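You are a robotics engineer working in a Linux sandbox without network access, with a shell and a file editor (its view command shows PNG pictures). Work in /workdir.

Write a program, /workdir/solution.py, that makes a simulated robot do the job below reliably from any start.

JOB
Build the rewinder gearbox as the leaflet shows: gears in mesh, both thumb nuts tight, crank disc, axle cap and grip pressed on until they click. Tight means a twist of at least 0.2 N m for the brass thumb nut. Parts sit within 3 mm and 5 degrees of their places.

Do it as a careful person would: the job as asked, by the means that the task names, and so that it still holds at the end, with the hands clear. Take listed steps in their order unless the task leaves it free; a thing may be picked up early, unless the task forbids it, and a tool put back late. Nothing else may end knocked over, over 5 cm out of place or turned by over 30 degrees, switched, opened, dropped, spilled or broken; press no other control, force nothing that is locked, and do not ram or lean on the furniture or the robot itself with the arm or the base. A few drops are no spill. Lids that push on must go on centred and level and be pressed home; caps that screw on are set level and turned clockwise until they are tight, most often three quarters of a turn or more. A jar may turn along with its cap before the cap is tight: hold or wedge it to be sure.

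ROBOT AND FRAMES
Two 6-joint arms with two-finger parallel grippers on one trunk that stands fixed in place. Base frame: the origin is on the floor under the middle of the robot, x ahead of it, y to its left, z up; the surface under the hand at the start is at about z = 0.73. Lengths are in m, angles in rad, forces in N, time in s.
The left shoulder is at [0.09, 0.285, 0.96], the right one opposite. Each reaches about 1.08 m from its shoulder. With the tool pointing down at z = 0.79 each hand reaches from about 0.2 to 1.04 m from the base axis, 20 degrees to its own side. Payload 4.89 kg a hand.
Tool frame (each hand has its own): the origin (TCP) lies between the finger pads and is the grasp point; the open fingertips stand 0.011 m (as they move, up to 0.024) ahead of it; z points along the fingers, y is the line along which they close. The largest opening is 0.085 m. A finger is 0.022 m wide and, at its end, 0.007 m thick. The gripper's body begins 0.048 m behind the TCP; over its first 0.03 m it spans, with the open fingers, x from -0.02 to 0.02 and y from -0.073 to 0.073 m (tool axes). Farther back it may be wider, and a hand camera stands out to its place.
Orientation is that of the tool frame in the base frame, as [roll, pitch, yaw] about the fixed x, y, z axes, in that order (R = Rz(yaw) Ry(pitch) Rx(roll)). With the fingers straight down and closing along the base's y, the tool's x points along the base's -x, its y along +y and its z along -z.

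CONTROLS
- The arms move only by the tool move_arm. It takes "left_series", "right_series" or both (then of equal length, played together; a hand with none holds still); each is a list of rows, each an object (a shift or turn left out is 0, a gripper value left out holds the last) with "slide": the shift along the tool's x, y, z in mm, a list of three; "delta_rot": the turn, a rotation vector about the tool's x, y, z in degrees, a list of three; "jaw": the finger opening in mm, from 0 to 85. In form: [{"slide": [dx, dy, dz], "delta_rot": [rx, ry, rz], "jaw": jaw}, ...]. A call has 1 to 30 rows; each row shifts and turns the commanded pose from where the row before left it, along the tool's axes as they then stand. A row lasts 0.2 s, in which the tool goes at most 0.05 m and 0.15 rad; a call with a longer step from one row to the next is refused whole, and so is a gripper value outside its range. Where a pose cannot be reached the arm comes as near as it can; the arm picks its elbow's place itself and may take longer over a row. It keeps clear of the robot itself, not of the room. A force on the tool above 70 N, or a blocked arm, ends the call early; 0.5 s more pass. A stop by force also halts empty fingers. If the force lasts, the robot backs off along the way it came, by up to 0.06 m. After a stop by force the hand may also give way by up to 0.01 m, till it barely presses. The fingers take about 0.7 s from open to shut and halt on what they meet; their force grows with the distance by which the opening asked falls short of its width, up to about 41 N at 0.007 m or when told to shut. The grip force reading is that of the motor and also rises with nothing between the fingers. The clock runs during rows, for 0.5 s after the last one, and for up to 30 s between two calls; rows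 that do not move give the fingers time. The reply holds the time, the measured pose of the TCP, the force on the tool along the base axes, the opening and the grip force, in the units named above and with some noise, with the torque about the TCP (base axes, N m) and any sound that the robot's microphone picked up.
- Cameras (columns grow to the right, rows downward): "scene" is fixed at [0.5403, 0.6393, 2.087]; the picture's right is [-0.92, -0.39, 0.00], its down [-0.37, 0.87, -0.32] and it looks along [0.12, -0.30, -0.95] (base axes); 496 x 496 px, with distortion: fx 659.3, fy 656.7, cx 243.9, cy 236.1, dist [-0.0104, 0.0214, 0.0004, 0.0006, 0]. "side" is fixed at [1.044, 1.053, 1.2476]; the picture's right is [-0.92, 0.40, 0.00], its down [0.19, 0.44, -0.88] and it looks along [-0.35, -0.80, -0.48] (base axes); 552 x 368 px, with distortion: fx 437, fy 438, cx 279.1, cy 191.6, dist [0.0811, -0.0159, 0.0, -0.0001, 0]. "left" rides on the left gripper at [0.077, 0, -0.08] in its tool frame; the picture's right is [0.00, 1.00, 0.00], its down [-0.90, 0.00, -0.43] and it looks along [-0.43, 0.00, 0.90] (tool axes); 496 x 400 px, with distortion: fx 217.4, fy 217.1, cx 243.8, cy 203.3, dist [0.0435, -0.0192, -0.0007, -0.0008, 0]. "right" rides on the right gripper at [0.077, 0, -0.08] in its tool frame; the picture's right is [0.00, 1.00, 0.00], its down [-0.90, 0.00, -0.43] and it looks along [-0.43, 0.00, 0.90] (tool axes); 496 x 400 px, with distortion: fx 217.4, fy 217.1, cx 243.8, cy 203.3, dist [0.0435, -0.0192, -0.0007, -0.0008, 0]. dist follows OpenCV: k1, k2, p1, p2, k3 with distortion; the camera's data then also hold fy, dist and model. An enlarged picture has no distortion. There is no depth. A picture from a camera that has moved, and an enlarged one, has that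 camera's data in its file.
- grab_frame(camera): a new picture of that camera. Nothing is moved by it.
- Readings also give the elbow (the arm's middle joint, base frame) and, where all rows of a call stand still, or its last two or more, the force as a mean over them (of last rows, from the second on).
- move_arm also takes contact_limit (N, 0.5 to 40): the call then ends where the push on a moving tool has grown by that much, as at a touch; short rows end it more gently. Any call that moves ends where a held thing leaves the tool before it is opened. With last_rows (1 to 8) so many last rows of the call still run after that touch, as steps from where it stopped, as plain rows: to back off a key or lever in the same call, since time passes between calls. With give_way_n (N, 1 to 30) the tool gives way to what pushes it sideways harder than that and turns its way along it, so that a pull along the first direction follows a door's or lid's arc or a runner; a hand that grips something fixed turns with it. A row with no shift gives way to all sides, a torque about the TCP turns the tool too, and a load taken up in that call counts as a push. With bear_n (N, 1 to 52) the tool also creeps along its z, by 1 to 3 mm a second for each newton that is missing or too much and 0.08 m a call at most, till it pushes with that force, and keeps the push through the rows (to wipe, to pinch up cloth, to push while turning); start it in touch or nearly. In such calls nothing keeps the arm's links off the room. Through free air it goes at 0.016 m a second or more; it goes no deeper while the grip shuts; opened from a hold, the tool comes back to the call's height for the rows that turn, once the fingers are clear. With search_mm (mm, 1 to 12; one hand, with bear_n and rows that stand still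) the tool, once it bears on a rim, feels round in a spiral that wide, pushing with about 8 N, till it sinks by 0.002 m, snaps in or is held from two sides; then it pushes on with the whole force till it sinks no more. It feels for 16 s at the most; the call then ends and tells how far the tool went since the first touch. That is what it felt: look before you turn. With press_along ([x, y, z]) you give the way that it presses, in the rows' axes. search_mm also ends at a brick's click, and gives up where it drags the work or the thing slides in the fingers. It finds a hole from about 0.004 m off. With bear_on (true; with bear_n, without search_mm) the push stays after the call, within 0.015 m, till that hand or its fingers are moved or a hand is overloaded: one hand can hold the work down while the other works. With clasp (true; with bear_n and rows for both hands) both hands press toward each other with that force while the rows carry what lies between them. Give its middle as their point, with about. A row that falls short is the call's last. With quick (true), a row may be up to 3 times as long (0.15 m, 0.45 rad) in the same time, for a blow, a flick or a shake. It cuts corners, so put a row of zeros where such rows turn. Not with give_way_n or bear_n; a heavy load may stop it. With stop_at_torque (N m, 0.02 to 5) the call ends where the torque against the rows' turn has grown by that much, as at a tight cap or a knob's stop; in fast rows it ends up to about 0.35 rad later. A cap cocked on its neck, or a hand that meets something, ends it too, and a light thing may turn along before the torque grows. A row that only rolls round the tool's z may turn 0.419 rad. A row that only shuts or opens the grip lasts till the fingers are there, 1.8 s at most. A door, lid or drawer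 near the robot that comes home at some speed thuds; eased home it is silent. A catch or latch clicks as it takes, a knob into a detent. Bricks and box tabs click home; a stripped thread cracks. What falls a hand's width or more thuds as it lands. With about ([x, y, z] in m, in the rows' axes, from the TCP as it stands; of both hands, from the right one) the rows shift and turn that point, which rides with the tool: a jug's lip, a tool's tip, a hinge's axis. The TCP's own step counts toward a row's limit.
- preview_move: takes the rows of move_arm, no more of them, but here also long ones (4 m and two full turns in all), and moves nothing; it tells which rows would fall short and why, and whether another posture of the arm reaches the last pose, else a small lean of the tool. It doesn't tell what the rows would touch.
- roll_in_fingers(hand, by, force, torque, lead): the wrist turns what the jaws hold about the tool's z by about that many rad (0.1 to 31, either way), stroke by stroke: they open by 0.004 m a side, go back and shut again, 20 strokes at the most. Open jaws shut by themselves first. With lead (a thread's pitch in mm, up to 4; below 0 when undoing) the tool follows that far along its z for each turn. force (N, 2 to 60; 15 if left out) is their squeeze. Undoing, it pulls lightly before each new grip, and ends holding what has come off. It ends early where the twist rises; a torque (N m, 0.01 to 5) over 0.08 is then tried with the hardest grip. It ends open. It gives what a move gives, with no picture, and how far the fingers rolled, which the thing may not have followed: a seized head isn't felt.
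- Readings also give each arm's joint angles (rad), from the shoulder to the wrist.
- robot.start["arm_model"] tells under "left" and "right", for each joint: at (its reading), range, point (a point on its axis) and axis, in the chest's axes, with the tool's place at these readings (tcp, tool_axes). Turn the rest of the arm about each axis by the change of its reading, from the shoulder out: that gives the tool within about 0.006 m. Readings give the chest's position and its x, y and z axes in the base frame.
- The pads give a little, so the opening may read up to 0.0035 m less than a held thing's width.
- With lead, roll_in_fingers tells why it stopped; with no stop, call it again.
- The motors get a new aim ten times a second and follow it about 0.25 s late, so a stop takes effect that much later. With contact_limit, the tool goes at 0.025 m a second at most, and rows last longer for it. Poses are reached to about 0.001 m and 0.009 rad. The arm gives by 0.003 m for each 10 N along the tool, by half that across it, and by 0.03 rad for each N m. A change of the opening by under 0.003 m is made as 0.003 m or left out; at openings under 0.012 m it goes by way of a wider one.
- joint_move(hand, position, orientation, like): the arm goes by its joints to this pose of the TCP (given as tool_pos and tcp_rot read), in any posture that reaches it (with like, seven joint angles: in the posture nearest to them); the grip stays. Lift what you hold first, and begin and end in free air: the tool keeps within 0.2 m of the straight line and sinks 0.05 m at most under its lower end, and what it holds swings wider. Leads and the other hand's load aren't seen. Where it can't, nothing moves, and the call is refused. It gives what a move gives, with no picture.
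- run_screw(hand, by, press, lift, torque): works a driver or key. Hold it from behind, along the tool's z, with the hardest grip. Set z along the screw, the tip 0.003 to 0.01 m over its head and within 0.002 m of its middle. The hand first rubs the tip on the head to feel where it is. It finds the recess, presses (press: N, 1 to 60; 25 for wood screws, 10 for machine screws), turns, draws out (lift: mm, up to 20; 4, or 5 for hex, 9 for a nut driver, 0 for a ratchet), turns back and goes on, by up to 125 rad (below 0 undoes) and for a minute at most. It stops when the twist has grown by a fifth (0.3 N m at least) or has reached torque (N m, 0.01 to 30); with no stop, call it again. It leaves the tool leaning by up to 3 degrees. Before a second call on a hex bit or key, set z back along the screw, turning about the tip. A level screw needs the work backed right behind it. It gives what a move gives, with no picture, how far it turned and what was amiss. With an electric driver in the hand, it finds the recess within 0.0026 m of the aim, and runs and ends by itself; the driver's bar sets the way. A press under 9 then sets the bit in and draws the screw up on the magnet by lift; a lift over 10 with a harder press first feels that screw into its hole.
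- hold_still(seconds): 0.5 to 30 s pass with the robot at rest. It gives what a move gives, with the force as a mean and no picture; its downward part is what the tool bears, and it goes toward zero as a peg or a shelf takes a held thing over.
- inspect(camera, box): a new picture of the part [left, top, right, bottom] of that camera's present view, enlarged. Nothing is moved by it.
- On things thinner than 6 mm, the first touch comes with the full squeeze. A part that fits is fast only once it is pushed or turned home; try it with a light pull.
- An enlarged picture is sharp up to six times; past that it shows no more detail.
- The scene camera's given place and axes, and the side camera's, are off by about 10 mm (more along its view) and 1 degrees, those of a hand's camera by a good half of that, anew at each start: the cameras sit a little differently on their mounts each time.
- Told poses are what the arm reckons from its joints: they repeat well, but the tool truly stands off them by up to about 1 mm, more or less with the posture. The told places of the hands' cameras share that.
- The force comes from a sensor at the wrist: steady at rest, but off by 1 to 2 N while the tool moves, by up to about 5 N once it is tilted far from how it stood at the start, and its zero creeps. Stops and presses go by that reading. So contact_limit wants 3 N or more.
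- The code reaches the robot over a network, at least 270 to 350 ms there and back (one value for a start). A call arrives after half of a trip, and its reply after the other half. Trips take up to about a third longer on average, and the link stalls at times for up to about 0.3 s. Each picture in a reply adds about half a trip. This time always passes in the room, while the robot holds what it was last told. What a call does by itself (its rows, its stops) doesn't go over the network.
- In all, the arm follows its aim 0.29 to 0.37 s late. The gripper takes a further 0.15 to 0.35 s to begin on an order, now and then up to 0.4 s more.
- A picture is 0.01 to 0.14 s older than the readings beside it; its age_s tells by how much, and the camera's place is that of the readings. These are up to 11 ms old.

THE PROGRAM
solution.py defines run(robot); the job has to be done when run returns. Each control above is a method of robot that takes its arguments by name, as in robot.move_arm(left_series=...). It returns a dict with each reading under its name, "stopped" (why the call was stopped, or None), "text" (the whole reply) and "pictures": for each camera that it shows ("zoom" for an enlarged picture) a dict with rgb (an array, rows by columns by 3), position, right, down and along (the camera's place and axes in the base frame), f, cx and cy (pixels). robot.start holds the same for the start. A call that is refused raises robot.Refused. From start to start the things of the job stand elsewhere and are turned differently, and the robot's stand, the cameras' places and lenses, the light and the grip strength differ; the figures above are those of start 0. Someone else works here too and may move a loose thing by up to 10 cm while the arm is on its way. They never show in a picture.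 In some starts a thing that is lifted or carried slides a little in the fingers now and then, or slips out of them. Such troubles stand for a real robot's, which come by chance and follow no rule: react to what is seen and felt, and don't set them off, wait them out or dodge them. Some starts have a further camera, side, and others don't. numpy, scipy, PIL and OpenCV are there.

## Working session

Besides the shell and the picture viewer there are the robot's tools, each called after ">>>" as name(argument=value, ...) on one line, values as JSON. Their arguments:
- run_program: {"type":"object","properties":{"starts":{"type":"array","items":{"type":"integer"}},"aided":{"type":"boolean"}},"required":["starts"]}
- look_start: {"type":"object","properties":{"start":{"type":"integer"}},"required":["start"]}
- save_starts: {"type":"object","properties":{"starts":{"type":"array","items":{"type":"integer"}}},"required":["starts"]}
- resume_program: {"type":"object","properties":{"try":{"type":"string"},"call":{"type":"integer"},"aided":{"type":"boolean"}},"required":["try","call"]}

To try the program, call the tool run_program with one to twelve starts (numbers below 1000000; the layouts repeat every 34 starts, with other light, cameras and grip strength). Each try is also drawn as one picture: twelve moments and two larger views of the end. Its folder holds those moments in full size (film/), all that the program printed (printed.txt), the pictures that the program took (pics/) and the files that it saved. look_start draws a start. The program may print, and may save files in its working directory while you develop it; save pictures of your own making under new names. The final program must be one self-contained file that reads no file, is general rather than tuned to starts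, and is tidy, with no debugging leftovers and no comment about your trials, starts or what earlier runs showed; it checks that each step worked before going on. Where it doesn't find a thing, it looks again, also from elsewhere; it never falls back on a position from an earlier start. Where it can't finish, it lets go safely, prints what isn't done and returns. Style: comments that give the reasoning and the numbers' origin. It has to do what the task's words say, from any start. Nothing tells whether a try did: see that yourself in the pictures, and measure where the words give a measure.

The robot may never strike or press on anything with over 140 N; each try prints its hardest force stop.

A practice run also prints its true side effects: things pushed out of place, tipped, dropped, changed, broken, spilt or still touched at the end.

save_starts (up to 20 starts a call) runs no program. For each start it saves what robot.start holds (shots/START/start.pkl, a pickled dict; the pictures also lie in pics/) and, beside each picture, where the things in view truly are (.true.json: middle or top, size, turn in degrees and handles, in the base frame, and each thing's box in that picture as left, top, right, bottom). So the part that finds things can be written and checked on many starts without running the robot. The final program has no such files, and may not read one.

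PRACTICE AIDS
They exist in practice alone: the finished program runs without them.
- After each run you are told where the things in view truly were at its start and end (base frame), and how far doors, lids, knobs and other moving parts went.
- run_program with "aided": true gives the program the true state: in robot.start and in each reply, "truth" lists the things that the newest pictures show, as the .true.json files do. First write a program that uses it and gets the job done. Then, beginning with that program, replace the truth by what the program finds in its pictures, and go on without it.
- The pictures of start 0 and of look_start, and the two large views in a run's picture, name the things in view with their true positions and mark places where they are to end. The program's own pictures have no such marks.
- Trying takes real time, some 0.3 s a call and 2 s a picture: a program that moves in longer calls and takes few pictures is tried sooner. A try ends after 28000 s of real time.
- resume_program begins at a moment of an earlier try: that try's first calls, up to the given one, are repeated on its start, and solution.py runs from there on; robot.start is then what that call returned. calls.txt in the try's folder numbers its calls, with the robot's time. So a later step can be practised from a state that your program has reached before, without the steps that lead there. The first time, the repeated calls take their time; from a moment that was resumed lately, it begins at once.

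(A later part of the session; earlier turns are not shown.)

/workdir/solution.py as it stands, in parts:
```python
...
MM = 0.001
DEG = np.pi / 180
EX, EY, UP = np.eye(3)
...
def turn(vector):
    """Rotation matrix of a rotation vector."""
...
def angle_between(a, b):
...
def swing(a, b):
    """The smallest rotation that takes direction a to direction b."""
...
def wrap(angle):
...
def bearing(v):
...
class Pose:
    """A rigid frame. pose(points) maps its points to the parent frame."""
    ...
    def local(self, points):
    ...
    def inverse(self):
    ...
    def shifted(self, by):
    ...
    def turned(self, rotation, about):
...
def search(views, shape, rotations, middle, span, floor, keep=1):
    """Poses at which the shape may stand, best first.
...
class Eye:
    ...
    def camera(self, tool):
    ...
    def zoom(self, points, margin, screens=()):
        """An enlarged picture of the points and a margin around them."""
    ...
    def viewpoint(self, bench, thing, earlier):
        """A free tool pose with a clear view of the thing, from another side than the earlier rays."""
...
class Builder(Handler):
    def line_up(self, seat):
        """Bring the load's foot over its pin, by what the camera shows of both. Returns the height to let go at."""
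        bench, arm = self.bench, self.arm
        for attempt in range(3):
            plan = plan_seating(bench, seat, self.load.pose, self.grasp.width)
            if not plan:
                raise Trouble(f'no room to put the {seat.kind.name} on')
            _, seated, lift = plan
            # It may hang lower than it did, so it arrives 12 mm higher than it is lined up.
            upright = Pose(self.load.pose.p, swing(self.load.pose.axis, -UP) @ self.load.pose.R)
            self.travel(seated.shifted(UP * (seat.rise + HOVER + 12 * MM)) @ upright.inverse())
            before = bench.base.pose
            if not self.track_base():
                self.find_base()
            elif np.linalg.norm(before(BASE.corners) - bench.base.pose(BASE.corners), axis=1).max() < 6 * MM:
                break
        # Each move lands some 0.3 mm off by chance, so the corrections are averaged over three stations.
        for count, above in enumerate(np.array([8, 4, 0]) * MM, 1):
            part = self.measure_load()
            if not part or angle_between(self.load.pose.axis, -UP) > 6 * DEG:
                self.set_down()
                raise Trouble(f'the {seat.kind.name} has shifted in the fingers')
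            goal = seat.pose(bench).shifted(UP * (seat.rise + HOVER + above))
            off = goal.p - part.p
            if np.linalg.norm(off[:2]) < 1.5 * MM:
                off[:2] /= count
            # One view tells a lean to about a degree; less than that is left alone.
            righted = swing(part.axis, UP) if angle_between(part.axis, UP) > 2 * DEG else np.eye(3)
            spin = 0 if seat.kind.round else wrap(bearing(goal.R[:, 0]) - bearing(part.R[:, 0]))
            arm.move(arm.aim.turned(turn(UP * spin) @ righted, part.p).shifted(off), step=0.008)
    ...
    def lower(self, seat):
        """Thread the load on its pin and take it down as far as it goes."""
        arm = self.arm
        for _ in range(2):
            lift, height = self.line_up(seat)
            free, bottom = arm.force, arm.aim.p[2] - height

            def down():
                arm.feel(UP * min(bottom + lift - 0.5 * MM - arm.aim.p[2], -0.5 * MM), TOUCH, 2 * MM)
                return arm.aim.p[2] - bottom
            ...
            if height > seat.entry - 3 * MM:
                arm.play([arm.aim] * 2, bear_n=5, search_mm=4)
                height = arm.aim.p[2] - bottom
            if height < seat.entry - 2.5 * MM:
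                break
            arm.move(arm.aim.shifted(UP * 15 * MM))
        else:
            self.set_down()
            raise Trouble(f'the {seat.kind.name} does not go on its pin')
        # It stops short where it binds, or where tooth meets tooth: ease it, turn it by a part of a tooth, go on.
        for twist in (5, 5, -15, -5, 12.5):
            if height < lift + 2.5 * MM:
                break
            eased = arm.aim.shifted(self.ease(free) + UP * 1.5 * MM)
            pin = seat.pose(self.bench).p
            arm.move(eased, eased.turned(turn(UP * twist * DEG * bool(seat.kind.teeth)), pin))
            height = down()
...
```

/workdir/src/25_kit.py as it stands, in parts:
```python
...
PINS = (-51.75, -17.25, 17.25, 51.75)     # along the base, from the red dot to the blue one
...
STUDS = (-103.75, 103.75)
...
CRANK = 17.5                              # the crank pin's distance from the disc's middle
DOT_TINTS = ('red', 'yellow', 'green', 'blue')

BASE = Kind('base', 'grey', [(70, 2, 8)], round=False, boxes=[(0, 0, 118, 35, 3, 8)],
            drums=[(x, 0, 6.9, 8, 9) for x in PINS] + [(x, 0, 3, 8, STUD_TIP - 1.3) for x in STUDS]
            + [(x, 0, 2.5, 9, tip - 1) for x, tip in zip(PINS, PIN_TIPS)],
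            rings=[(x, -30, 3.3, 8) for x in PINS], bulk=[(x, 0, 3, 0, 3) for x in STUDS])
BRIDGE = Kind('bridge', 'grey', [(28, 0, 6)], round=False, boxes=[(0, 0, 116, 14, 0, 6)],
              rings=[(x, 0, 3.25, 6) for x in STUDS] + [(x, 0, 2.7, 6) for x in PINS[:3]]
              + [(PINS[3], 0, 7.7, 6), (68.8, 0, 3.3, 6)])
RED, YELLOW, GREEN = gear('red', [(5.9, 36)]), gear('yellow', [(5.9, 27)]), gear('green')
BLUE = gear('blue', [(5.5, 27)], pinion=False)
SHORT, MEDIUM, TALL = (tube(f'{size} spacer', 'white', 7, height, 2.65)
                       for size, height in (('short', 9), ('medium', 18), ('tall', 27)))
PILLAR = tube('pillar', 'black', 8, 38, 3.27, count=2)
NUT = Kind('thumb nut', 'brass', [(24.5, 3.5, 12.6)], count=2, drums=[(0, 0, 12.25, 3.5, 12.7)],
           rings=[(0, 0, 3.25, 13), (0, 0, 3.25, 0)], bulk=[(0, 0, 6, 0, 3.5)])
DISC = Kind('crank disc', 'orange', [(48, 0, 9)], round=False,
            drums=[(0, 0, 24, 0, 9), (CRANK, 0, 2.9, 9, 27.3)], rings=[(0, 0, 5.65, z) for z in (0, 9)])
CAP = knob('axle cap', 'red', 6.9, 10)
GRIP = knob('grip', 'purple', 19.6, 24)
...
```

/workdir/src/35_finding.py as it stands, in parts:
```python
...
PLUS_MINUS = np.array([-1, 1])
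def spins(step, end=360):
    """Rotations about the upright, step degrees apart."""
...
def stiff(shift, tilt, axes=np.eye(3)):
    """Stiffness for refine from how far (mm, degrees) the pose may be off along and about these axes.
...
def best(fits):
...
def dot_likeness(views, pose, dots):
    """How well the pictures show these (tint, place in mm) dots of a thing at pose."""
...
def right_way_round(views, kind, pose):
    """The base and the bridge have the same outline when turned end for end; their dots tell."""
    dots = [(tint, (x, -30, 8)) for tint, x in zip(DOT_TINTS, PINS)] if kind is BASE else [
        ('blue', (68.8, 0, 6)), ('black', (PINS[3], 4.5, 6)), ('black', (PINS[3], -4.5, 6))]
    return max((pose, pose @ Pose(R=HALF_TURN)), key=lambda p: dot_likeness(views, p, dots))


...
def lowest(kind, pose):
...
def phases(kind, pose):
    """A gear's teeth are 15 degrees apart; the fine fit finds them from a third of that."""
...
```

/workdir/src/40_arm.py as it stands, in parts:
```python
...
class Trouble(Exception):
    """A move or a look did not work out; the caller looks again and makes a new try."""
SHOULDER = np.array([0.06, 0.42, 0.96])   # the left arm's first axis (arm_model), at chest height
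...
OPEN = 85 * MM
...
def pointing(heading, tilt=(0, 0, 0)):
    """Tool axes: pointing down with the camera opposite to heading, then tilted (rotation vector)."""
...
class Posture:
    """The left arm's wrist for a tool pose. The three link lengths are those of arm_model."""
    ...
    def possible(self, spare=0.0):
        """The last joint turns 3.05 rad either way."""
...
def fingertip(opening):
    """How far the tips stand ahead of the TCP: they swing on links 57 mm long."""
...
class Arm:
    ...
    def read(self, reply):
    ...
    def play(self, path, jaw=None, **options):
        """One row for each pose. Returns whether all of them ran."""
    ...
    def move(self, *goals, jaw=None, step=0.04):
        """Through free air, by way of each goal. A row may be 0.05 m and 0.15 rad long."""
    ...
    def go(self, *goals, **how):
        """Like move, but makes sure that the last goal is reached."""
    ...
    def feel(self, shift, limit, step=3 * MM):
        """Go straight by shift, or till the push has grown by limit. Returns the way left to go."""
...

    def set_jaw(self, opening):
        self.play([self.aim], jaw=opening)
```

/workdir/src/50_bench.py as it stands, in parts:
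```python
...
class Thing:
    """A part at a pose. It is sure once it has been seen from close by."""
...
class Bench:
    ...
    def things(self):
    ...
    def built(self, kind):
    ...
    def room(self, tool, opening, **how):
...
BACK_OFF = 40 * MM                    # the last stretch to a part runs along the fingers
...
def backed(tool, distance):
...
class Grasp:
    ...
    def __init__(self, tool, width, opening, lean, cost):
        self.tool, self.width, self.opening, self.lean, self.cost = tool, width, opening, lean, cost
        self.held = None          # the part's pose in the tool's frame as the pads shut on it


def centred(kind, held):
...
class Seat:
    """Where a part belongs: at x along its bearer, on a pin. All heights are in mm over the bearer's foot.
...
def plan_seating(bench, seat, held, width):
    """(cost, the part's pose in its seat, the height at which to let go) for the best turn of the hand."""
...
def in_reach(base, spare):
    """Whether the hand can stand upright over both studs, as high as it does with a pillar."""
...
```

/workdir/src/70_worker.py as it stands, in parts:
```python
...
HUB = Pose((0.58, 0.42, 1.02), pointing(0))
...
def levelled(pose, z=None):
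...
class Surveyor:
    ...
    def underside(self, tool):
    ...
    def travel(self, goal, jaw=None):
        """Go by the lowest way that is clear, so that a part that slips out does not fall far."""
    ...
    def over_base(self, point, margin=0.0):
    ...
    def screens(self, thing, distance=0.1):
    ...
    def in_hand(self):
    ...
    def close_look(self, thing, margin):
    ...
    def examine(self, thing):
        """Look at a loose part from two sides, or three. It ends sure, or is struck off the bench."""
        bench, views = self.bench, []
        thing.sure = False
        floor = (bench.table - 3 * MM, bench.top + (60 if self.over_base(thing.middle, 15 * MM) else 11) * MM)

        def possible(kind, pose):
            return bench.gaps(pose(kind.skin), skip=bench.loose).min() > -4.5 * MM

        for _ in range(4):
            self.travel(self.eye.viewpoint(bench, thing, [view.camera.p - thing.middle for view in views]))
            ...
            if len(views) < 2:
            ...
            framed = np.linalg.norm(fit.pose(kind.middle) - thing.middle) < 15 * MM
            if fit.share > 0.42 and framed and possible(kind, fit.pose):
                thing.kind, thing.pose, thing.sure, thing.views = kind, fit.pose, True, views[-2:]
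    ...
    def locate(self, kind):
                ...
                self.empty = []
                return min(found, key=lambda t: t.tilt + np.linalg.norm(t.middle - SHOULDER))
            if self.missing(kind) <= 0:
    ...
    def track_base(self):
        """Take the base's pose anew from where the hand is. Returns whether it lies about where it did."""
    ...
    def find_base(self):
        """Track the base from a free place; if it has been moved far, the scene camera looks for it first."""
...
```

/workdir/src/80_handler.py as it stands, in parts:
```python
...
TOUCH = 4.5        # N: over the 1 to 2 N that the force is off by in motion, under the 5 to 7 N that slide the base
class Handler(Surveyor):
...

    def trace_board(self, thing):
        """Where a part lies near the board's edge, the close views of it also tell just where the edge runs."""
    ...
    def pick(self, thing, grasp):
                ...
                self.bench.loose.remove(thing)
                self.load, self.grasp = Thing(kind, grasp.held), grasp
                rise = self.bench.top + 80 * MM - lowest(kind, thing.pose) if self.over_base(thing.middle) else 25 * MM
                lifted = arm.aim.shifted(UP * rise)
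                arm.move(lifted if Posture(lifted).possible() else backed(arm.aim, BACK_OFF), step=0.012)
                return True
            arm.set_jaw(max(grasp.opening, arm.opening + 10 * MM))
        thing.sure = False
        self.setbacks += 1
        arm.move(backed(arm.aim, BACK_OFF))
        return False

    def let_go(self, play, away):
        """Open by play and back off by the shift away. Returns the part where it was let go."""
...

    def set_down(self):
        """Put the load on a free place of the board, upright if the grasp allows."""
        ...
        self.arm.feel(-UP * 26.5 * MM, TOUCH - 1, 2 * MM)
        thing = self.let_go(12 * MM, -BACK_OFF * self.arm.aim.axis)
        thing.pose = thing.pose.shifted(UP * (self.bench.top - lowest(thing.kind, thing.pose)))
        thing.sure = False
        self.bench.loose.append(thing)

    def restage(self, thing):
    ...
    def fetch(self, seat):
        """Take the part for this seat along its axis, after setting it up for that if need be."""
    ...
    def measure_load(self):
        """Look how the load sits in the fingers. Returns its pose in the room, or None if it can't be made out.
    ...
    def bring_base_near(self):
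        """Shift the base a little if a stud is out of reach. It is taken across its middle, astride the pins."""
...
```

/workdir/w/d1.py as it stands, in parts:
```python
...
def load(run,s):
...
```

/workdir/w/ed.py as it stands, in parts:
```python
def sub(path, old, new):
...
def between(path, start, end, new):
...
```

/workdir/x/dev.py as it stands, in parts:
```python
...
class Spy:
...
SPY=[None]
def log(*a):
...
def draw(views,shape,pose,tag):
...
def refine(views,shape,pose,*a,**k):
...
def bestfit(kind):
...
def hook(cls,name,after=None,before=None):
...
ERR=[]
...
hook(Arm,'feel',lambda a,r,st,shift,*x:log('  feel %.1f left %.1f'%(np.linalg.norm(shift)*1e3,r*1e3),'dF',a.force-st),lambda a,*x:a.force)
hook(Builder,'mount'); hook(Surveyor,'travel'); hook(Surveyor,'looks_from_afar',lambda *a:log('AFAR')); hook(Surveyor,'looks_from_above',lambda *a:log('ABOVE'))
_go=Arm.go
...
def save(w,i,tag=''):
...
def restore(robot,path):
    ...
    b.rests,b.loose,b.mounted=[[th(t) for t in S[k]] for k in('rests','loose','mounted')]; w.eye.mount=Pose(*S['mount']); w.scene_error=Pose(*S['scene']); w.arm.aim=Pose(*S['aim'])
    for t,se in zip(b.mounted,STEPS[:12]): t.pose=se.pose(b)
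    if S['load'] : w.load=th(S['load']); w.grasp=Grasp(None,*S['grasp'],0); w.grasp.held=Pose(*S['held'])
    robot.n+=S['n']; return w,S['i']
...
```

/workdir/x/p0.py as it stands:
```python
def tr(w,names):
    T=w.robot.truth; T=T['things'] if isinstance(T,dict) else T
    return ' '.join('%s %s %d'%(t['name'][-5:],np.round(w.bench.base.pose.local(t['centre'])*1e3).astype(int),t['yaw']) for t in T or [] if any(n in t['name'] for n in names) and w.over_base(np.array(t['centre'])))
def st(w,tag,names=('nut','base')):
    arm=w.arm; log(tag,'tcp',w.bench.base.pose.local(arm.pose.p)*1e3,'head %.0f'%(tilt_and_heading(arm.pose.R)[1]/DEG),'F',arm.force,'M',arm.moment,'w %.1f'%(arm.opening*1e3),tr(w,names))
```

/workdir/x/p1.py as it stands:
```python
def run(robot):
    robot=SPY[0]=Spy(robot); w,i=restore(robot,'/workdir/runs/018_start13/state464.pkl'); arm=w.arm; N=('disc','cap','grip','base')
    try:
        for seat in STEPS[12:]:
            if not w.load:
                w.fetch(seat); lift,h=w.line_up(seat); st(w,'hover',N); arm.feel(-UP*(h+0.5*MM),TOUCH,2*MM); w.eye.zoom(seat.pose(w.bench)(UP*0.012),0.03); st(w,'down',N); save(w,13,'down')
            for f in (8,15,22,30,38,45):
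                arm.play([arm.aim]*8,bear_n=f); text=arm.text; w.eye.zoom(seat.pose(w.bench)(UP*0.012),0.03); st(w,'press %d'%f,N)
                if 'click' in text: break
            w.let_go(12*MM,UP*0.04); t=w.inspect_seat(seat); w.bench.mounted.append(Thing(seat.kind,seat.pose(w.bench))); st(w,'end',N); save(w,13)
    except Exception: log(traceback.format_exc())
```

```bash
cd /workdir && PYTHONPATH=w python3 - <<'EOF'
from ed import *
# --- arm
sub('src/40_arm.py','''    def set_jaw(self, opening):
        self.play([self.aim], jaw=opening)''','''    def set_jaw(self, opening):
        self.play([self.aim], jaw=opening)

    def roll(self, by, lead, torque):
        """Turn what is between the fingers clockwise; they end open. Returns why it stopped early, or None."""
        self.read(self.robot.roll_in_fingers(hand=self.side, by=by, lead=lead, torque=torque))
        self.aim = self.pose
        return self.stopped

    def rest(self):
        self.read(self.robot.hold_still(seconds=1))
        self.aim = self.pose''')
sub('src/50_bench.py','''        self.held = None          # the part's pose in the tool's frame as the pads shut on it
''','''        self.held = None          # the part's pose in the tool's frame as the pads shut on it
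        self.shut = None          # the opening that was read then
''')
# --- surveyor
sub('src/70_worker.py','''                return min(found, key=lambda t: t.tilt + np.linalg.norm(t.middle - SHOULDER))''',
'''                # One that has come to lie on the base goes first, since it is in the way of the other.
                return min(found, key=lambda t: (not self.over_base(t.middle),
                                                 t.tilt + np.linalg.norm(t.middle - SHOULDER)))''')
sub('src/70_worker.py','''            if fit.share > 0.42 and framed and possible(kind, fit.pose):''',
'''            # The bridge's long edges also fit when it is shifted along them; then its dot does not.
            marked = kind is not BRIDGE or dot_likeness(views[-2:], fit.pose, [BRIDGE_DOT]) > 0.3
            if fit.share > 0.42 and framed and marked and possible(kind, fit.pose):''')
sub('src/25_kit.py','''DOT_TINTS = ('red', 'yellow', 'green', 'blue')
''','''BASE_DOTS = [(tint, (x, -30, 8)) for tint, x in zip(('red', 'yellow', 'green', 'blue'), PINS)]
BRIDGE_DOT = ('blue', (68.8, 0, 6))
''')
between('src/35_finding.py',"    dots = [(tint, (x, -30, 8))","    return max((pose, pose @","""    dots = BASE_DOTS if kind is BASE else [BRIDGE_DOT] + [('black', (PINS[3], y, 6)) for y in (-4.5, 4.5)]
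""")
open('/workdir/src/70_worker.py','a').write('''
    def base_stands(self):
        """Take the base's pose anew. Returns whether it was within 6 mm of where it was thought to be."""
        before = self.bench.base.pose
        if not self.track_base():
            self.find_base()
            return False
        return np.linalg.norm(before(BASE.corners) - self.bench.base.pose(BASE.corners), axis=1).max() < 6 * MM
''')
# --- handler
sub('src/80_handler.py','''                self.load, self.grasp = Thing(kind, grasp.held), grasp
                rise = self.bench.top + 80 * MM - lowest(kind, thing.pose) if self.over_base(thing.middle) else 25 * MM
                lifted = arm.aim.shifted(UP * rise)
                arm.move(lifted if Posture(lifted).possible() else backed(arm.aim, BACK_OFF), step=0.012)
                return True
''','''                self.load, self.grasp, grasp.shut = Thing(kind, grasp.held), grasp, arm.opening
                lifted = arm.aim.shifted(UP * 25 * MM)
                if Posture(lifted).possible() and not self.over_base(thing.middle):
                    arm.move(lifted, step=0.012)
                else:
                    self.back_out()
                return True
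''')
sub('src/80_handler.py','''        self.setbacks += 1
        arm.move(backed(arm.aim, BACK_OFF))
        return False
''','''        self.setbacks += 1
        self.back_out()
        return False
''')
sub('src/80_handler.py','''    def trace_board(self, thing):''','''    def back_out(self):
        """Draw the hand back from between things. From the base it rises by feel, till it is over the pins."""
        arm = self.arm
        if angle_between(arm.aim.axis, -UP) > 10 * DEG or not self.over_base(arm.aim.p, 10 * MM):
            arm.move(backed(arm.aim, BACK_OFF), step=0.012)
            return
        tallest = max(t.pose(t.kind.corners)[:, 2].max() for t in [self.bench.base, *self.bench.mounted])
        rise = tallest + 10 * MM - self.underside(arm.aim)
        if rise > 0 and arm.feel(UP * rise, TOUCH, 4 * MM) > 0:
            raise Trouble('the hand is caught on the gearbox')

    def trace_board(self, thing):''')
between('src/80_handler.py','    def let_go(self, play, away):','    def set_down(self):','''    def let_go(self, play):
        """Open by play. Returns the part where it was let go."""
        thing = self.in_hand()[0]
        self.arm.set_jaw(min(self.grasp.shut + play, OPEN))
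        self.load = None
        return thing

    def note_fall(self, thing):
        """A part that has left the hand is looked for first on the board below."""
        thing.pose = thing.pose.shifted(UP * (self.bench.top - lowest(thing.kind, thing.pose)))
        thing.sure = False
        self.bench.loose.append(thing)

''')
sub('src/80_handler.py','''        thing = self.let_go(12 * MM, -BACK_OFF * self.arm.aim.axis)
        thing.pose = thing.pose.shifted(UP * (self.bench.top - lowest(thing.kind, thing.pose)))
        thing.sure = False
        self.bench.loose.append(thing)
''','''        self.note_fall(self.let_go(12 * MM))
        self.back_out()
''')
EOF
cat > src/90_builder.py <<'EOF'


# ---------------------------------------------------------------------------
# Building the gearbox
# ---------------------------------------------------------------------------

HOVER = 5 * MM     # a part's foot over the tip of its pin while it is lined up
SEATED = 2.5 * MM  # the job allows 3 mm; a gear that rests tooth on tooth is 6 mm high
TIGHT = 0.2        # N m, from the job's words
PITCH = 1.0        # mm, of the studs' M6 thread
TRIES = 6          # for each step

# The leaflet's steps in its order.
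STEPS = (Seat(RED, PINS[0], foot=9, tip=55),
         Seat(SHORT, PINS[1], foot=9, tip=55),
         Seat(YELLOW, PINS[1], foot=18, tip=55),
         Seat(MEDIUM, PINS[2], foot=9, tip=55),
         Seat(GREEN, PINS[2], foot=27, tip=55),
         Seat(TALL, PINS[3], foot=9, tip=70),
         Seat(BLUE, PINS[3], foot=36, tip=70),
         *(Seat(PILLAR, x, foot=8, tip=62) for x in STUDS),
         Seat(BRIDGE, 0, foot=46, tip=70, mouth=62),
         *(Seat(NUT, x, foot=52, tip=62, stop=58) for x in STUDS),
         Seat(DISC, PINS[3], foot=53.5, tip=70, mouth=63, stop=55.5),
         Seat(CAP, PINS[3], foot=63.5, tip=70, stop=65.5),
         Seat(GRIP, CRANK, foot=9.5, tip=28.5, stop=11, bearer=DISC))


class Builder(Handler):
    def sight(self, seat):
        """Take the seat's place anew. Returns whether the hand is still about where it was meant to be."""
        if not self.base_stands():
            return False
        if seat.bearer is DISC:
            # The disc turns with the gears, and its crank pin with it.
            disc = self.bench.built(DISC)
            views, weights = [self.close_look(disc, 6 * MM)], stiff((0.15, 0.15, 0.3), (0.1, 0.1, 30))
            ways = [disc.pose.R @ R for R in spins(5)]
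            guess = search(views, DISC, ways, disc.middle, 0, disc.pose.p[2] + PLUS_MINUS * MM)[0]
            fit = best(refine(views, DISC, Pose(disc.pose.p, R), (1.5, 0.8, 0.5, 0.3), weights)
                       for R in (disc.pose.R, guess.R))
            before, disc.pose = disc.pose, levelled(Pose(disc.pose.p, fit.pose.R))
            return angle_between(before.R[:, 0], disc.pose.R[:, 0]) < 20 * DEG
        return True

    def line_up(self, seat):
        """Bring the load's foot over its pin, by what the camera shows of both. Returns the height to let go at."""
        bench, arm = self.bench, self.arm
        for _ in range(3):
            plan = plan_seating(bench, seat, self.load.pose, self.grasp.width)
            if not plan:
                self.set_down()
                raise Trouble(f'no room to put the {seat.kind.name} on')
            _, seated, lift = plan
            # It may hang lower than it did, so it arrives 12 mm higher than it is lined up.
            upright = Pose(self.load.pose.p, swing(self.load.pose.axis, -UP) @ self.load.pose.R)
            self.travel(seated.shifted(UP * (seat.rise + HOVER + 12 * MM)) @ upright.inverse())
            if self.sight(seat):
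                break
        else:
            raise Trouble('the base is not where it seemed')
        # Each move lands some 0.3 mm off by chance, so the corrections are averaged over three stations.
        for count, above in enumerate(np.array([8, 4, 0]) * MM, 1):
            part = self.measure_load()
            if not part or angle_between(self.load.pose.axis, -UP) > 6 * DEG:
                self.set_down()
                raise Trouble(f'the {seat.kind.name} has shifted in the fingers')
            goal = seat.pose(bench).shifted(UP * (seat.rise + HOVER + above))
            off = goal.p - part.p
            if np.linalg.norm(off[:2]) < 1.5 * MM:
                off[:2] /= count
            # One view tells a lean to about a degree; less than that is left alone.
            righted = swing(part.axis, UP) if angle_between(part.axis, UP) > 2 * DEG else np.eye(3)
            spin = 0 if seat.kind.round else wrap(bearing(goal.R[:, 0]) - bearing(part.R[:, 0]))
            arm.move(arm.aim.turned(turn(UP * spin) @ righted, part.p).shifted(off), step=0.008)
        return lift

    def lower(self, seat):
        """Thread the load on its pin and take it down as far as it goes."""
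        arm = self.arm
        for _ in range(2):
            lift = self.line_up(seat)
            free, bottom = arm.force, arm.aim.p[2] - seat.rise - HOVER

            def down():
                arm.feel(UP * min(bottom + lift - 0.5 * MM - arm.aim.p[2], -0.5 * MM), TOUCH, 2 * MM)
                return arm.aim.p[2] - bottom

            height = down()
            if height > seat.entered:
                arm.play([arm.aim] * 2, bear_n=5, search_mm=4)
                height = arm.aim.p[2] - bottom
            if height < seat.entered:
                break
            arm.move(arm.aim.shifted(UP * (seat.rise + HOVER + 8 * MM - height)), step=0.008)
        else:
            self.set_down()
            raise Trouble(f'the {seat.kind.name} does not go on its pin')
        # It stops short where it binds, or where tooth meets tooth: ease it, turn it by a part of a tooth, go on.
        for twist in (5, 5, -15, -5, 12.5):
            if height < lift + seat.rest + SEATED:
                break
            # The arm yields 0.15 mm to each newton across the tool.
            give = np.clip((arm.force - free) * (1, 1, 0) * 0.15 * MM, -MM, MM)
            eased = arm.aim.shifted(give + UP * 1.5 * MM)
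            arm.move(eased, eased.turned(turn(UP * twist * DEG * bool(seat.kind.teeth)), seat.pose(self.bench).p))
            height = down()
        return height

    def put_on(self, seat):
        for _ in range(4):
            if self.load or in_reach(self.bench.base.pose, 4 * MM):
                break
            self.bring_base_near()
        if self.load and self.load.kind is not seat.kind:
            self.set_down()
        if not self.load:
            self.fetch(seat)
        self.arm.heard = ''
        self.lower(seat)
        if seat.kind is NUT:
            # Half a turn takes up the thread while the nut is still held square.
            self.load, centred_tool = None, self.arm.aim
            self.arm.roll(np.pi, PITCH, TIGHT)
            self.arm.move(centred_tool)
        else:
            self.let_go(8 * MM)
        self.back_out()

    def inspect_seat(self, seat):
        """The pose in which a close look finds the part on its pin, or None if two looks from two sides don't."""
        bench, kind, rays = self.bench, seat.kind, [UP]
        for _ in range(2):
            self.travel(self.eye.viewpoint(bench, Thing(kind, seat.pose(bench)), rays))
            if not self.sight(seat):
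                self.travel(self.eye.viewpoint(bench, Thing(kind, seat.pose(bench)), rays))
            pose = seat.pose(bench)
            span = np.vstack([pose(kind.corners), pose(kind.corners + UP * seat.rise / 2)])
            views = [self.eye.zoom(span, 5 * MM, self.screens(Thing(kind, pose)))]
            rays.append(views[0].camera.p - pose.p)
            ways = [pose.R @ R for R in (spins(10) if kind is DISC else [np.eye(3)])]
            guess = search(views, kind, ways, pose(kind.middle), 0, pose.p[2] + np.array([-2 * MM, seat.rise]))[0]
            fit = best(refine(views, kind, start, (1.5, 0.8, 0.5, 0.3), stiff((0.2, 0.2, 9), (1, 1, 9)))
                       for coarse in (guess, pose) for start in phases(kind, coarse))
            if fit.share > 0.45 and fit.colour > 0.1:
                return fit.pose
        return None

    def is_on(self, seat):
        """Look whether the part is down on its pin, and note it as mounted. One that sits high counts as loose."""
        bench, kind = self.bench, seat.kind
        del bench.mounted[STEPS.index(seat):]
        pose = self.inspect_seat(seat)
        if not pose:
            return False
        bench.loose = [t for t in bench.loose if t.kind is not kind or (t.sure and not self.over_base(t.middle))]
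        home = seat.pose(bench)
        if (pose(kind.corners) - home(kind.corners))[:, 2].max() > seat.rest + SEATED:
            bench.loose.append(Thing(kind, pose))
            return False
        bench.mounted.append(Thing(kind, levelled(Pose(home.p, pose.R)) if kind is DISC else home))
        return True

    def reach_over(self, seat, height, opening, gap):
        """Bring the upright hand over the mounted part. Returns the tool's pose with the fingertips at height on it.

        The tips are those at the gap to which the fingers will shut.
        """
        bench, part = self.bench, self.bench.mounted[-1]
        for _ in range(3):
            tools = [Pose(seat.pose(bench).p + UP * (height + fingertip(gap)), pointing(bearing(part.pose.R[:, 0]) + a))
                     for a in np.arange(0, 360, 15) * DEG]
            tools = [tool for tool in tools if Posture(tool.shifted(UP * 20 * MM)).possible(0.002)]
            if not tools:
                raise Trouble(f'the {seat.kind.name} is out of reach')
            # The camera sees most of the base when the fingers close across it.
            tool = max(tools, key=lambda t: min(bench.room(t.shifted(UP * 3 * MM), opening) / MM, 1.5)
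                       + abs(t.R[:, 1] @ bench.base.pose.R[:, 1]) - 0.1 * Posture(t).roll ** 2)
            self.travel(tool.shifted(UP * 20 * MM), opening)
            before = seat.pose(bench)
            if self.sight(seat):
                tool = tool.shifted(seat.pose(bench).p - before.p)
                self.arm.move(tool.shifted(UP * 15 * MM))
                return tool
        raise Trouble('the base is not where it seemed')

    def twist_borne(self):
        """Shut on the nut and turn it clockwise by 4 degrees. Returns the torque that it then stands."""
        arm = self.arm
        free, opening = arm.moment[2], arm.opening
        arm.set_jaw(0)
        path = [arm.aim @ Pose(R=turn(UP * a * DEG)) for a in (1, 2, 3, 4, 4)]
        arm.play(path, stop_at_torque=2 * TIGHT)
        torque = arm.moment[2] - free
        arm.set_jaw(opening)
        return torque

    def tighten(self, seat):
        """Run the nut down, some six turns, and tighten it with half as much again as the job asks."""
        arm, width = self.arm, NUT.holds[0, 0]
        # The fingertips stay 5.5 mm over the bridge, since each call follows the thread down by up to 3 mm.
        tool = self.reach_over(seat, 5.5 * MM, width + 12 * MM, width)
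        if arm.feel(tool.p - arm.aim.p, TOUCH) > MM:
            raise Trouble('the fingers do not get round the thumb nut')
        for _ in range(5):
            stop = arm.roll(31, PITCH, 1.5 * TIGHT)
            arm.move(tool, jaw=width + 12 * MM)
            if stop and (self.twist_borne() >= TIGHT or 'rose to the torque' in stop):
                return
        raise Trouble('the thumb nut does not get tight')

    def press(self, seat):
        """Push the part home with the fingertips, a little harder each time, till it is heard to snap in."""
        arm = self.arm
        # On the disc the fingers stand either side of the axle; a push fit takes 45 N at the most.
        top, gap = (DISC.drums[0, 4], 18 * MM) if seat.kind is DISC else (seat.kind.height, 0.0)
        tool = self.reach_over(seat, top, gap, gap)
        if arm.feel(tool.p - UP * 2 * MM - arm.aim.p, TOUCH, 2 * MM) > seat.rest + 7 * MM:
            raise Trouble(f'the fingers do not get to the {seat.kind.name}')
        for force in (12, 20, 28, 36, 44, 52):
            arm.play([arm.aim] * 8, bear_n=force)
            if 'snap' in arm.heard or 'click' in arm.heard:
                return
        raise Trouble(f'the {seat.kind.name} did not click')

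    def step(self, seat):
        """One try at a step of the leaflet. After a setback, a look tells how far the step has got."""
        if self.load or not (self.setbacks and self.is_on(seat)):
            self.put_on(seat)
            if not self.is_on(seat):
                raise Trouble(f'the {seat.kind.name} is not on its seat')
        if seat.rest:
            (self.tighten if seat.kind is NUT else self.press)(seat)
            self.arm.move(self.arm.aim.shifted(UP * 15 * MM), step=0.008)
            pose = self.inspect_seat(seat)
            if not pose or pose.p[2] - seat.pose(self.bench).p[2] > SEATED:
                raise Trouble(f'the {seat.kind.name} is not home')

    def recover(self):
        """After a trouble: feel whether the load is still there, and get the hand into free air."""
        arm = self.arm
        arm.rest()
        # Fingers that have lost a part shut on nothing, or on its pin.
        if self.load and abs(arm.opening - self.grasp.shut) > 3 * MM:
            self.note_fall(self.let_go(8 * MM))
        elif not self.load:
            arm.set_jaw(min(arm.opening + 8 * MM, OPEN))
        if self.bench and self.room(arm.aim, arm.opening) < 10 * MM:
            self.back_out()

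    def persist(self, action, *arguments):
        """Try till it works. Returns None, or the last trouble."""
        self.setbacks, trouble = 0, None
        for _ in range(TRIES):
            try:
                if trouble:
                    self.recover()
                action(*arguments)
                return None
            except (Trouble, self.robot.Refused) as error:
                self.setbacks, trouble = self.setbacks + 1, error
        return trouble

    def withdraw(self):
        """Leave the hand empty and clear. A part that finds no place is lowered by feel where it is."""
        if self.load and self.setbacks < 2:
            self.set_down()
        elif self.load:
            self.arm.feel(UP * (self.bench.table - self.underside(self.arm.aim)), TOUCH)
            self.let_go(12 * MM)
            self.back_out()
        if self.bench:
            self.travel(HUB)


def run(robot):
    builder = Builder(robot)
    trouble, left = builder.persist(builder.survey), list(STEPS)
    while left and not trouble:
        trouble = builder.persist(builder.step, left[0])
        if not trouble:
            del left[0]
    if trouble:
        builder.persist(builder.recover)
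        print(f'Stopped: {trouble}. Not done: ' + ', '.join(seat.kind.name for seat in left) + '.')
    if builder.persist(builder.withdraw):
        print('The hand could not be drawn clear.')
    elif not trouble:
        print('The gearbox is built.')
EOF
python3 - <<'EOF'
import re
p='/workdir/x/dev.py'; s=open(p).read()
s=s.replace("hook(Builder,'mount'); ","hook(Builder,'step'); ")
s=s.replace("w.grasp.held=Pose(*S['held'])","w.grasp.held=Pose(*S['held']); w.grasp.shut=w.arm.opening")
s=s.replace("for t,se in zip(b.mounted,STEPS[:12]): t.pose=se.pose(b)","for t,se in zip(b.mounted,STEPS[:12]): t.pose=se.pose(b)")
s+='''
def a_roll(a,r,st,by,*x): log('  roll',by,r,'M',a.moment)
hook(Arm,'roll',a_roll); hook(Builder,'twist_borne',lambda w,r,st:log('  borne %.2f'%r)); hook(Builder,'recover',lambda w,r,st:log('recovered, load',bool(w.load)))
hook(Builder,'press',lambda w,r,st,seat:log('pressed',w.arm.force,w.bench.base.pose.local(w.arm.pose.p)*1e3,'w %.1f'%(w.arm.opening*1e3)))
hook(Handler,'bring_base_near',lambda w,r,st:log('base near',(w.bench.base.pose.p-st.p)*1e3),lambda w:w.bench.base.pose)
def a_sight(w,r,st,seat):
    if seat.bearer is DISC and r:
        v,k,f=bestfit(DISC); log('  disc %.2f yaw %.1f'%(f.share,wrap(bearing(f.pose.R[:,0])-bearing(w.bench.base.pose.R[:,0]))/DEG)); draw(v,k,f.pose,'disc')
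hook(Builder,'sight',a_sight)
_persist=Builder.persist
def persist(w,action,*a):
    if a: save(w,STEPS.index(a[0]),a[0].kind.name)
    return _persist(w,action,*a)
Builder.persist=persist
'''
open(p,'w').write(s)
open('/workdir/x/r1.py','w').write('''_run=run
def run(robot):
    robot=SPY[0]=Spy(robot)
    try: _run(robot)
    except Exception as e:
        log(traceback.format_exc()); print(repr(e))
    log('END'); print(ERR)
''')
open('/workdir/x/p1.py','w').write('''def run(robot):
    robot=SPY[0]=Spy(robot); w,i=restore(robot,'/workdir/runs/012_start13/state380.pkl')
    try:
        for seat in STEPS[i:]:
            r=w.inspect_seat(seat); log('NEGATIVE')
            t=w.persist(w.step,seat); st(w,'done %s'%t,('nut','disc','cap','grip','base'))
            if t: break
        w.persist(w.withdraw)
    except Exception: log(traceback.format_exc())
    print(ERR)
''')
EOF
python3 w/mk.py 90 x/dev.py x/p0.py x/p1.py && python3 -m pyflakes solution.py 2>&1 | head; grep -n "DOT_TINTS" src/*
```

```text
python3.13: No module named pyflakes
```

>>> resume_program(try="runs/012_start13", call=380, aided=true)

```text
start 13: the program ran to its end; ended at 1881 s after 515 calls; force stops 0; side effects: none; picture: runs/021_start13/film.png
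truly, at the start (base frame, m): gearbox base middle [0.837, 0.224, 0.777], turned -135.0 degrees; train gear middle [1.053, 0.494, 0.76], turned 160.0 degrees; short gear spacer middle [0.768, 0.376, 0.746], turned -61.0 degrees; train gear middle [0.921, 0.176, 0.755], turned -76.0 degrees; medium gear spacer middle [0.853, 0.47, 0.751], turned -92.0 degrees; train gear middle [0.989, 0.552, 0.75], turned -55.0 degrees; tall gear spacer middle [0.939, 0.445, 0.755], turned 94.0 degrees; train gear middle [0.876, 0.398, 0.755], turned 154.0 degrees; gearbox pillar middle [0.851, 0.098, 0.761], turned 153.0 degrees; gearbox pillar middle [0.727, 0.008, 0.761], turned -135.0 degrees; gearbox bridge middle [0.745, 0.295, 0.754], turned -135.0 degrees; brass thumb nut middle [0.628, 0.313, 0.737], turned -76.0 degrees; brass thumb nut middle [0.642, -0.045, 0.748], turned 89.0 degrees; crank disc middle [0.518, 0.064, 0.756], turned 124.0 degrees; axle cap middle [0.547, 0.129, 0.749], turned -26.0 degrees; crank grip middle [0.633, 0.123, 0.748], turned 83.0 degrees
truly, at the end (base frame, m): gearbox base middle [0.834, 0.227, 0.777], turned -134.0 degrees; train gear middle [0.871, 0.264, 0.769], turned -79.0 degrees; train gear middle [0.847, 0.239, 0.773], turned -35.0 degrees; medium gear spacer middle [0.822, 0.214, 0.76], turned -51.0 degrees; train gear middle [0.822, 0.215, 0.777], turned -29.0 degrees; tall gear spacer middle [0.798, 0.189, 0.764], turned 124.0 degrees; train gear middle [0.798, 0.19, 0.791], turned -175.0 degrees; gearbox pillar middle [0.761, 0.152, 0.769], turned -146.0 degrees; gearbox pillar middle [0.906, 0.302, 0.769], turned -75.0 degrees; gearbox bridge middle [0.834, 0.228, 0.791], turned -134.0 degrees; brass thumb nut middle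 [0.907, 0.302, 0.8], turned -39.0 degrees; brass thumb nut middle [0.762, 0.152, 0.8], turned 150.0 degrees; crank disc middle [0.798, 0.19, 0.809], turned -134.0 degrees; axle cap middle [0.798, 0.19, 0.812], turned 27.0 degrees; crank grip middle [0.786, 0.177, 0.819], turned 119.0 degrees; beige work board middle [0.822, 0.238, 0.74], turned -135.0 degrees
['the grip is not on its seat', 'the grip was not found', 'the base was not found', 'the base was not found', 'no place to look at the base from', 'no place to look at the base from']
```

```bash
cd /workdir && cut -c1-230 runs/021_start13/log.txt | head -130
```

```text
383 792s   base True 0.78 2 [ 0.24 -0.27  0.04] [-0.01 -0.   -0.21]
386 797s   base True 0.54 1 [0.43 0.52 0.01] [-0.    0.    0.43]
387 797s seat thumb nut False 0.07/0.00 [-0.   -0.   -2.58] tilt 0.0
387 797s NEGATIVE
387 797s === STEP 10 thumb nut state387
390 806s   feel 40.1 left 0.0 dF [ 0.6 -0.6  0.3]
392 809s pick thumb nut True 0.80 shift [ 0.35 -0.32  0.01] tilt 0 lean 0 w 24.5/24.8 [-0.28  0.   27.5 ]
395 814s   base True 0.69 2 [-0.57 -0.1  -1.27] [-0.01 -0.05 -0.34]
396 814s   load 0.72 [-0.61 -0.1  27.32] axis [ 0.9  -0.02] at [-103.75   -0.88   81.11] 
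398 817s   load 0.72 [-0.59 -0.08 27.33] axis [ 0.85 -0.1 ] at [-103.84   -0.79   75.02] 
400 819s   load 0.72 [-0.6  -0.08 27.32] axis [ 0.89 -0.1 ] at [-103.28    0.02   70.83] 
402 823s   feel 15.5 left 7.9 dF [-0.1  0.7  1.1]
402 823s lower thumb nut 7.4
403 833s    ~ roll_in_fingers {'hand': 'left', 'by': 3.141592653589793, 'lead': 1.0, 'torque': 0.2} None ['fingers rolled: 3.142', 'strokes: 2']
403 833s   roll 3.141592653589793 None M [ 0.04 -0.02  0.01]
405 841s   feel 15.8 left 0.0 dF [ 1.   0.  -0.7]
408 843s   base True 0.73 2 [-0.2  -0.05  0.3 ] [-0.03  0.01  0.02]
409 843s seat thumb nut True 0.81/0.92 [-0.03 -0.11  6.37] tilt 0.5
412 847s   base True 0.74 2 [ 0.16 -0.17 -0.67] [-0.01 -0.01  0.08]
414 852s   feel 15.0 left 0.0 dF [-0.4 -0.4  0. ]
415 920s    ~ roll_in_fingers {'hand': 'left', 'by': 31, 'lead': 1.0, 'torque': 0.30000000000000004} None ['fingers rolled: 19.199', 'strokes: 7']
415 920s   roll 31 None M [-0.04  0.03  0.02]
417 991s    ~ roll_in_fingers {'hand': 'left', 'by': 31, 'lead': 1.0, 'torque': 0.30000000000000004} the twist at the wrist rose to the torque asked for ['fingers rolled: 15.027', 'strokes: 7']
417 991s   roll 31 the twist at the wrist rose to the torque asked for M [ 0.02 -0.08  0.01]
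421 1001s   borne 0.10
425 1005s   base True 0.70 2 [0.01 0.18 0.12] [-0.02 -0.   -0.12]
426 1005s seat thumb nut True 0.82/0.89 [-0.03 -0.15  1.35] tilt 0.7
426 1005s done None tcp [-101.05  -30.46  119.84] head 42 F [ 0.3  0.7 -1.3] M [-0.09 -0.09 -0.05] w 37.4  base [ 0  0 36] -134 b nut [-104   -1   59] -39
430 1009s   base True 0.71 3 [-0.47  0.13  0.14] [-0.03  0.    0.13]
435 1013s   base True 0.53 3 [-0.05 -0.07 -0.32] [-0.02  0.    0.15]
436 1013s seat thumb nut False 0.08/0.00 [ 0.02  0.01 -1.51] tilt 0.0
436 1013s NEGATIVE
436 1013s === STEP 11 thumb nut state436
439 1023s   feel 40.1 left 0.0 dF [-0.3 -0.3  1.2]
441 1026s pick thumb nut True 0.81 shift [ 0.1  -0.12 -0.05] tilt 0 lean 0 w 24.5/24.8 [-0.28 -0.   28.51]
446 1032s   base True 0.64 3 [-0.04 -0.08 -0.36] [-0.01  0.01  0.01]
447 1032s   load 0.70 [-0.49 -0.14 28.4 ] axis [ 0.84 -0.07] at [103.5   -0.36  79.49] 
449 1036s   load 0.72 [-0.49 -0.16 28.4 ] axis [ 0.85 -0.02] at [103.9    0.14  74.66] 
451 1038s   load 0.72 [-0.5  -0.19 28.4 ] axis [ 0.95 -0.01] at [103.78   0.24  70.89] 
453 1042s   feel 15.5 left 8.7 dF [-0.5  0.5  0.1]
453 1042s lower thumb nut 8.2
454 1051s    ~ roll_in_fingers {'hand': 'left', 'by': 3.141592653589793, 'lead': 1.0, 'torque': 0.2} None ['fingers rolled: 3.142', 'strokes: 2']
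454 1051s   roll 3.141592653589793 None M [-0.02 -0.02  0.03]
456 1059s   feel 13.5 left 0.0 dF [-0.7  0.6  0.1]
460 1061s   base True 0.52 3 [-0.22  0.42  0.12] [-0.02 -0.01 -0.24]
461 1061s seat thumb nut True 0.83/0.91 [0.15 0.11 6.92] tilt 0.6
465 1066s   base True 0.66 3 [ 0.06 -0.37 -0.06] [-0.03 -0.01  0.1 ]
467 1071s   feel 15.0 left 0.0 dF [-0.6 -0.2  0.4]
468 1141s    ~ roll_in_fingers {'hand': 'left', 'by': 31, 'lead': 1.0, 'torque': 0.30000000000000004} None ['fingers rolled: 19.024', 'strokes: 7']
468 1141s   roll 31 None M [ 0.   -0.04  0.02]
470 1212s    ~ roll_in_fingers {'hand': 'left', 'by': 31, 'lead': 1.0, 'torque': 0.30000000000000004} the twist at the wrist rose to the torque asked for ['fingers rolled: 14.853', 'strokes: 7']
470 1212s   roll 31 the twist at the wrist rose to the torque asked for M [0.05 0.01 0.03]
474 1222s   borne 0.26
479 1226s   base True 0.68 3 [0.44 0.15 0.85] [-0.05 -0.   -0.22]
480 1226s seat thumb nut True 0.83/0.84 [0.11 0.09 0.77] tilt 0.4
480 1226s done None tcp [ 92.33 -11.54 123.76] head 27 F [ 0.3  0.8 -1.2] M [-0.12 -0.03 -0.02] w 37.1  base [ 0  0 36] -134 b nut [-104   -1   59] -39 b nut [104   0  59] 150
484 1230s   base True 0.75 3 [ 0.11 -0.21  0.82] [-0.03 -0.02  0.06]
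489 1234s   base True 0.79 3 [ 0.18 -0.6   0.47] [-0.03  0.01  0.06]
490 1234s seat crank disc False 0.06/0.00 [ 0.    0.02 -1.32] tilt 0.1
490 1234s NEGATIVE
490 1234s === STEP 12 crank disc state490
493 1245s   feel 40.1 left 0.0 dF [-0.4  0.4  0. ]
495 1249s pick crank disc True 0.83 shift [ 0.02 -0.45 -0.5 ] tilt 0 lean 0 w 48.0/47.9 [ 0.51  0.   25.2 ]
499 1254s   base True 0.65 3 [-0.3   0.41 -1.02] [-0.02  0.   -0.13]
500 1254s   load 0.81 [ 0.52 -0.14 25.17] axis [-0.1  -0.12] at [52.19  0.14 88.86] yaw 0.05
502 1258s   load 0.81 [ 0.52 -0.15 25.17] axis [-0.09 -0.07] at [51.56 -0.63 82.85] yaw 0.11
504 1260s   load 0.80 [ 0.52 -0.15 25.17] axis [-0.1  -0.06] at [51.77 -0.14 78.76] yaw 0.13
506 1266s   feel 22.0 left 2.9 dF [-0.6  0.7  0.4]
506 1266s lower crank disc 2.4
508 1269s   feel 18.3 left 0.0 dF [ 0.  -0.1 -0.9]
512 1272s   base True 0.79 3 [ 0.4  -0.33  0.85] [-0.04 -0.01  0.12]
513 1272s seat crank disc True 0.80/0.92 [-0.11 -0.07  1.13] tilt 0.5
517 1276s   base True 0.64 3 [-0.52  0.31 -0.78] [-0.02  0.01  0.08]
519 1283s   feel 17.0 left 3.2 dF [0.3 0.  0.8]
522 1291s    ~ move_arm {'bear_n': 28} None ['heard: snap']
522 1291s pressed [-6.2  1.5 28.3] [51.72  0.76 86.93] w 16.8
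527 1295s   base True 0.68 3 [0.24 0.14 0.32] [-0.02  0.   -0.29]
528 1295s seat crank disc True 0.81/0.97 [-0.01 -0.01 -0.3 ] tilt 0.0
528 1295s done None tcp [ 41.5  -13.08 133.2 ] head 31 F [ 0.   1.  -0.8] M [-0.13 -0.06 -0.03] w 18.5  base [ 0  0 35] -134 b nut [-104   -1   58] -39 b nut [104   2  58] 150  disc [51  1 67] -134
532 1299s   base True 0.68 3 [-0.14  0.14  0.15] [-0.01 -0.   -0.07]
537 1303s   base True 0.79 3 [ 0.42 -0.28  0.56] [-0.05 -0.01  0.37]
538 1303s seat axle cap False 0.17/0.06 [ 0.01 -0.    0.54] tilt 0.0
538 1303s NEGATIVE
538 1303s === STEP 13 axle cap state538
557 1312s AFAR
562 1334s examine axle cap sure 0.72/0.87 [587.64  95.38 750.41] tilt 0 low 13.9
565 1351s   feel 40.1 left 0.0 dF [-0.3  0.1  0.6]
567 1354s pick axle cap True 0.82 shift [-0.42  0.36  0.02] tilt 0 lean 0 w 13.0/12.9 [-0.19  0.   28.69]
571 1359s   base True 0.77 3 [-0.74  0.41 -0.4 ] [-0.02  0.06 -0.05]
572 1359s   load 0.71 [-0.45  0.06 28.46] axis [-0.71 -0.13] at [52.06 -1.14 88.96] 
574 1363s   load 0.64 [-0.48  0.07 28.44] axis [-0.61 -0.09] at [51.83  0.45 82.88] 
576 1365s   load 0.63 [-0.47  0.1  28.46] axis [-0.57 -0.09] at [51.71  0.31 78.96] 
578 1369s   feel 12.0 left 7.7 dF [-1.2  0.1 -0.1]
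579 1376s    ~ move_arm {'bear_n': 5, 'search_mm': 4} stopped in row 2 (left hand): it sank and bears again, or is held from two sides; the commanded pose is now the measured one ['the left tool went since the first touch: [-0.000
579 1376s lower axle cap 3.5
581 1380s   feel 20.4 left 0.0 dF [-0.5  1.1  0.1]
586 1384s   base True 0.77 3 [ 0.46 -0.19  0.24] [-0.04  0.01  0.01]
587 1384s seat axle cap True 0.80/0.99 [ 0.16 -0.01  2.27] tilt 0.2
591 1390s   base True 0.61 3 [-0.3   0.61 -0.62] [ 0.01  0.02 -0.25]
593 1396s   feel 16.9 left 2.7 dF [ 0.4 -0.2  1.4]
596 1404s    ~ move_arm {'bear_n': 28} None ['heard: snap']
596 1404s pressed [-3.5  2.  28.5] [50.98  0.12 99.93] w 0.0
601 1408s   base True 0.66 3 [-0.09 -0.13  0.34] [-0.01 -0.01 -0.15]
602 1408s seat axle cap True 0.82/0.96 [0.1  0.11 1.48] tilt 0.3
602 1408s done None tcp [ 42.   -12.48 135.8 ] head 31 F [ 0.9  0.3 -1.6] M [-0.06  0.02 -0.02] w 0.0  base [ 0  0 35] -134 b nut [-104   -1   58] -39 b nut [104   1  58] 150  disc [52  0 67] -134 e cap [52  0 70] 27
606 1411s   base True 0.64 3 [-0.24 -0.04 -0.34] [0.01 0.   0.04]
607 1411s   disc 0.81 yaw 1.1
612 1416s   base True 0.82 3 [ 0.74 -0.57  0.43] [-0.03 -0.01  0.45]
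613 1416s   disc 0.77 yaw -0.9
614 1416s seat grip False 0.05/0.00 [-0.01  0.    2.71] tilt 0.0
614 1416s NEGATIVE
614 1416s === STEP 14 grip state614
617 1432s   feel 39.3 left 0.0 dF [ 1.  -1.  -0.1]
619 1436s pick grip True 0.73 shift [-0.17 -0.84 -0.06] tilt 53 lean 36 w 13.0/12.9 [ 6.32  0.   38.49]
621 1446s   feel 26.5 left 2.3 dF [ 0.8 -0.1  1.1]
623 1449s set down [848.65 397.96 755.38] tilt 1
627 1455s examine grip sure 0.75/0.62 [848.92 397.64 756.94] tilt 0 low 13.4
630 1468s   feel 39.9 left 0.0 dF [ 0.3 -0.7  0.2]
632 1472s pick grip True 0.77 shift [0.27 0.21 0.02] tilt 0 lean 0 w 13.0/12.9 [-0.38  0.   33.46]
636 1476s   base True 0.78 3 [-0.19  0.54 -0.25] [-0.01  0.01  0.07]
637 1476s   disc 0.84 yaw 0.5
638 1476s   load 0.65 [-0.73 -0.13 33.01] axis [-0.82 -0.1 ] at [69.27 -1.74 98.83] 
640 1480s   load 0.65 [-0.74 -0.18 33.  ] axis [-0.79 -0.11] at [68.94 -0.17 93.77] 
642 1482s   load 0.67 [-0.74 -0.18 33.  ] axis [-0.78 -0.1 ] at [68.86 -0.09 89.71] 
644 1488s   feel 24.5 left 2.3 dF [-0.2  0.4  1.2]
644 1488s lower grip 1.8
646 1492s   feel 17.4 left 0.0 dF [ 0.5 -1.1 -0.9]
650 1494s   base True 0.75 3 [ 0.43 -0.47  0.94] [-0.04 -0.01  0.18]
651 1494s   disc 0.58 yaw 9.5
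656 1500s   base True 0.69 3 [-0.22  0.33 -0.44] [-0.01  0.01  0.43]
```

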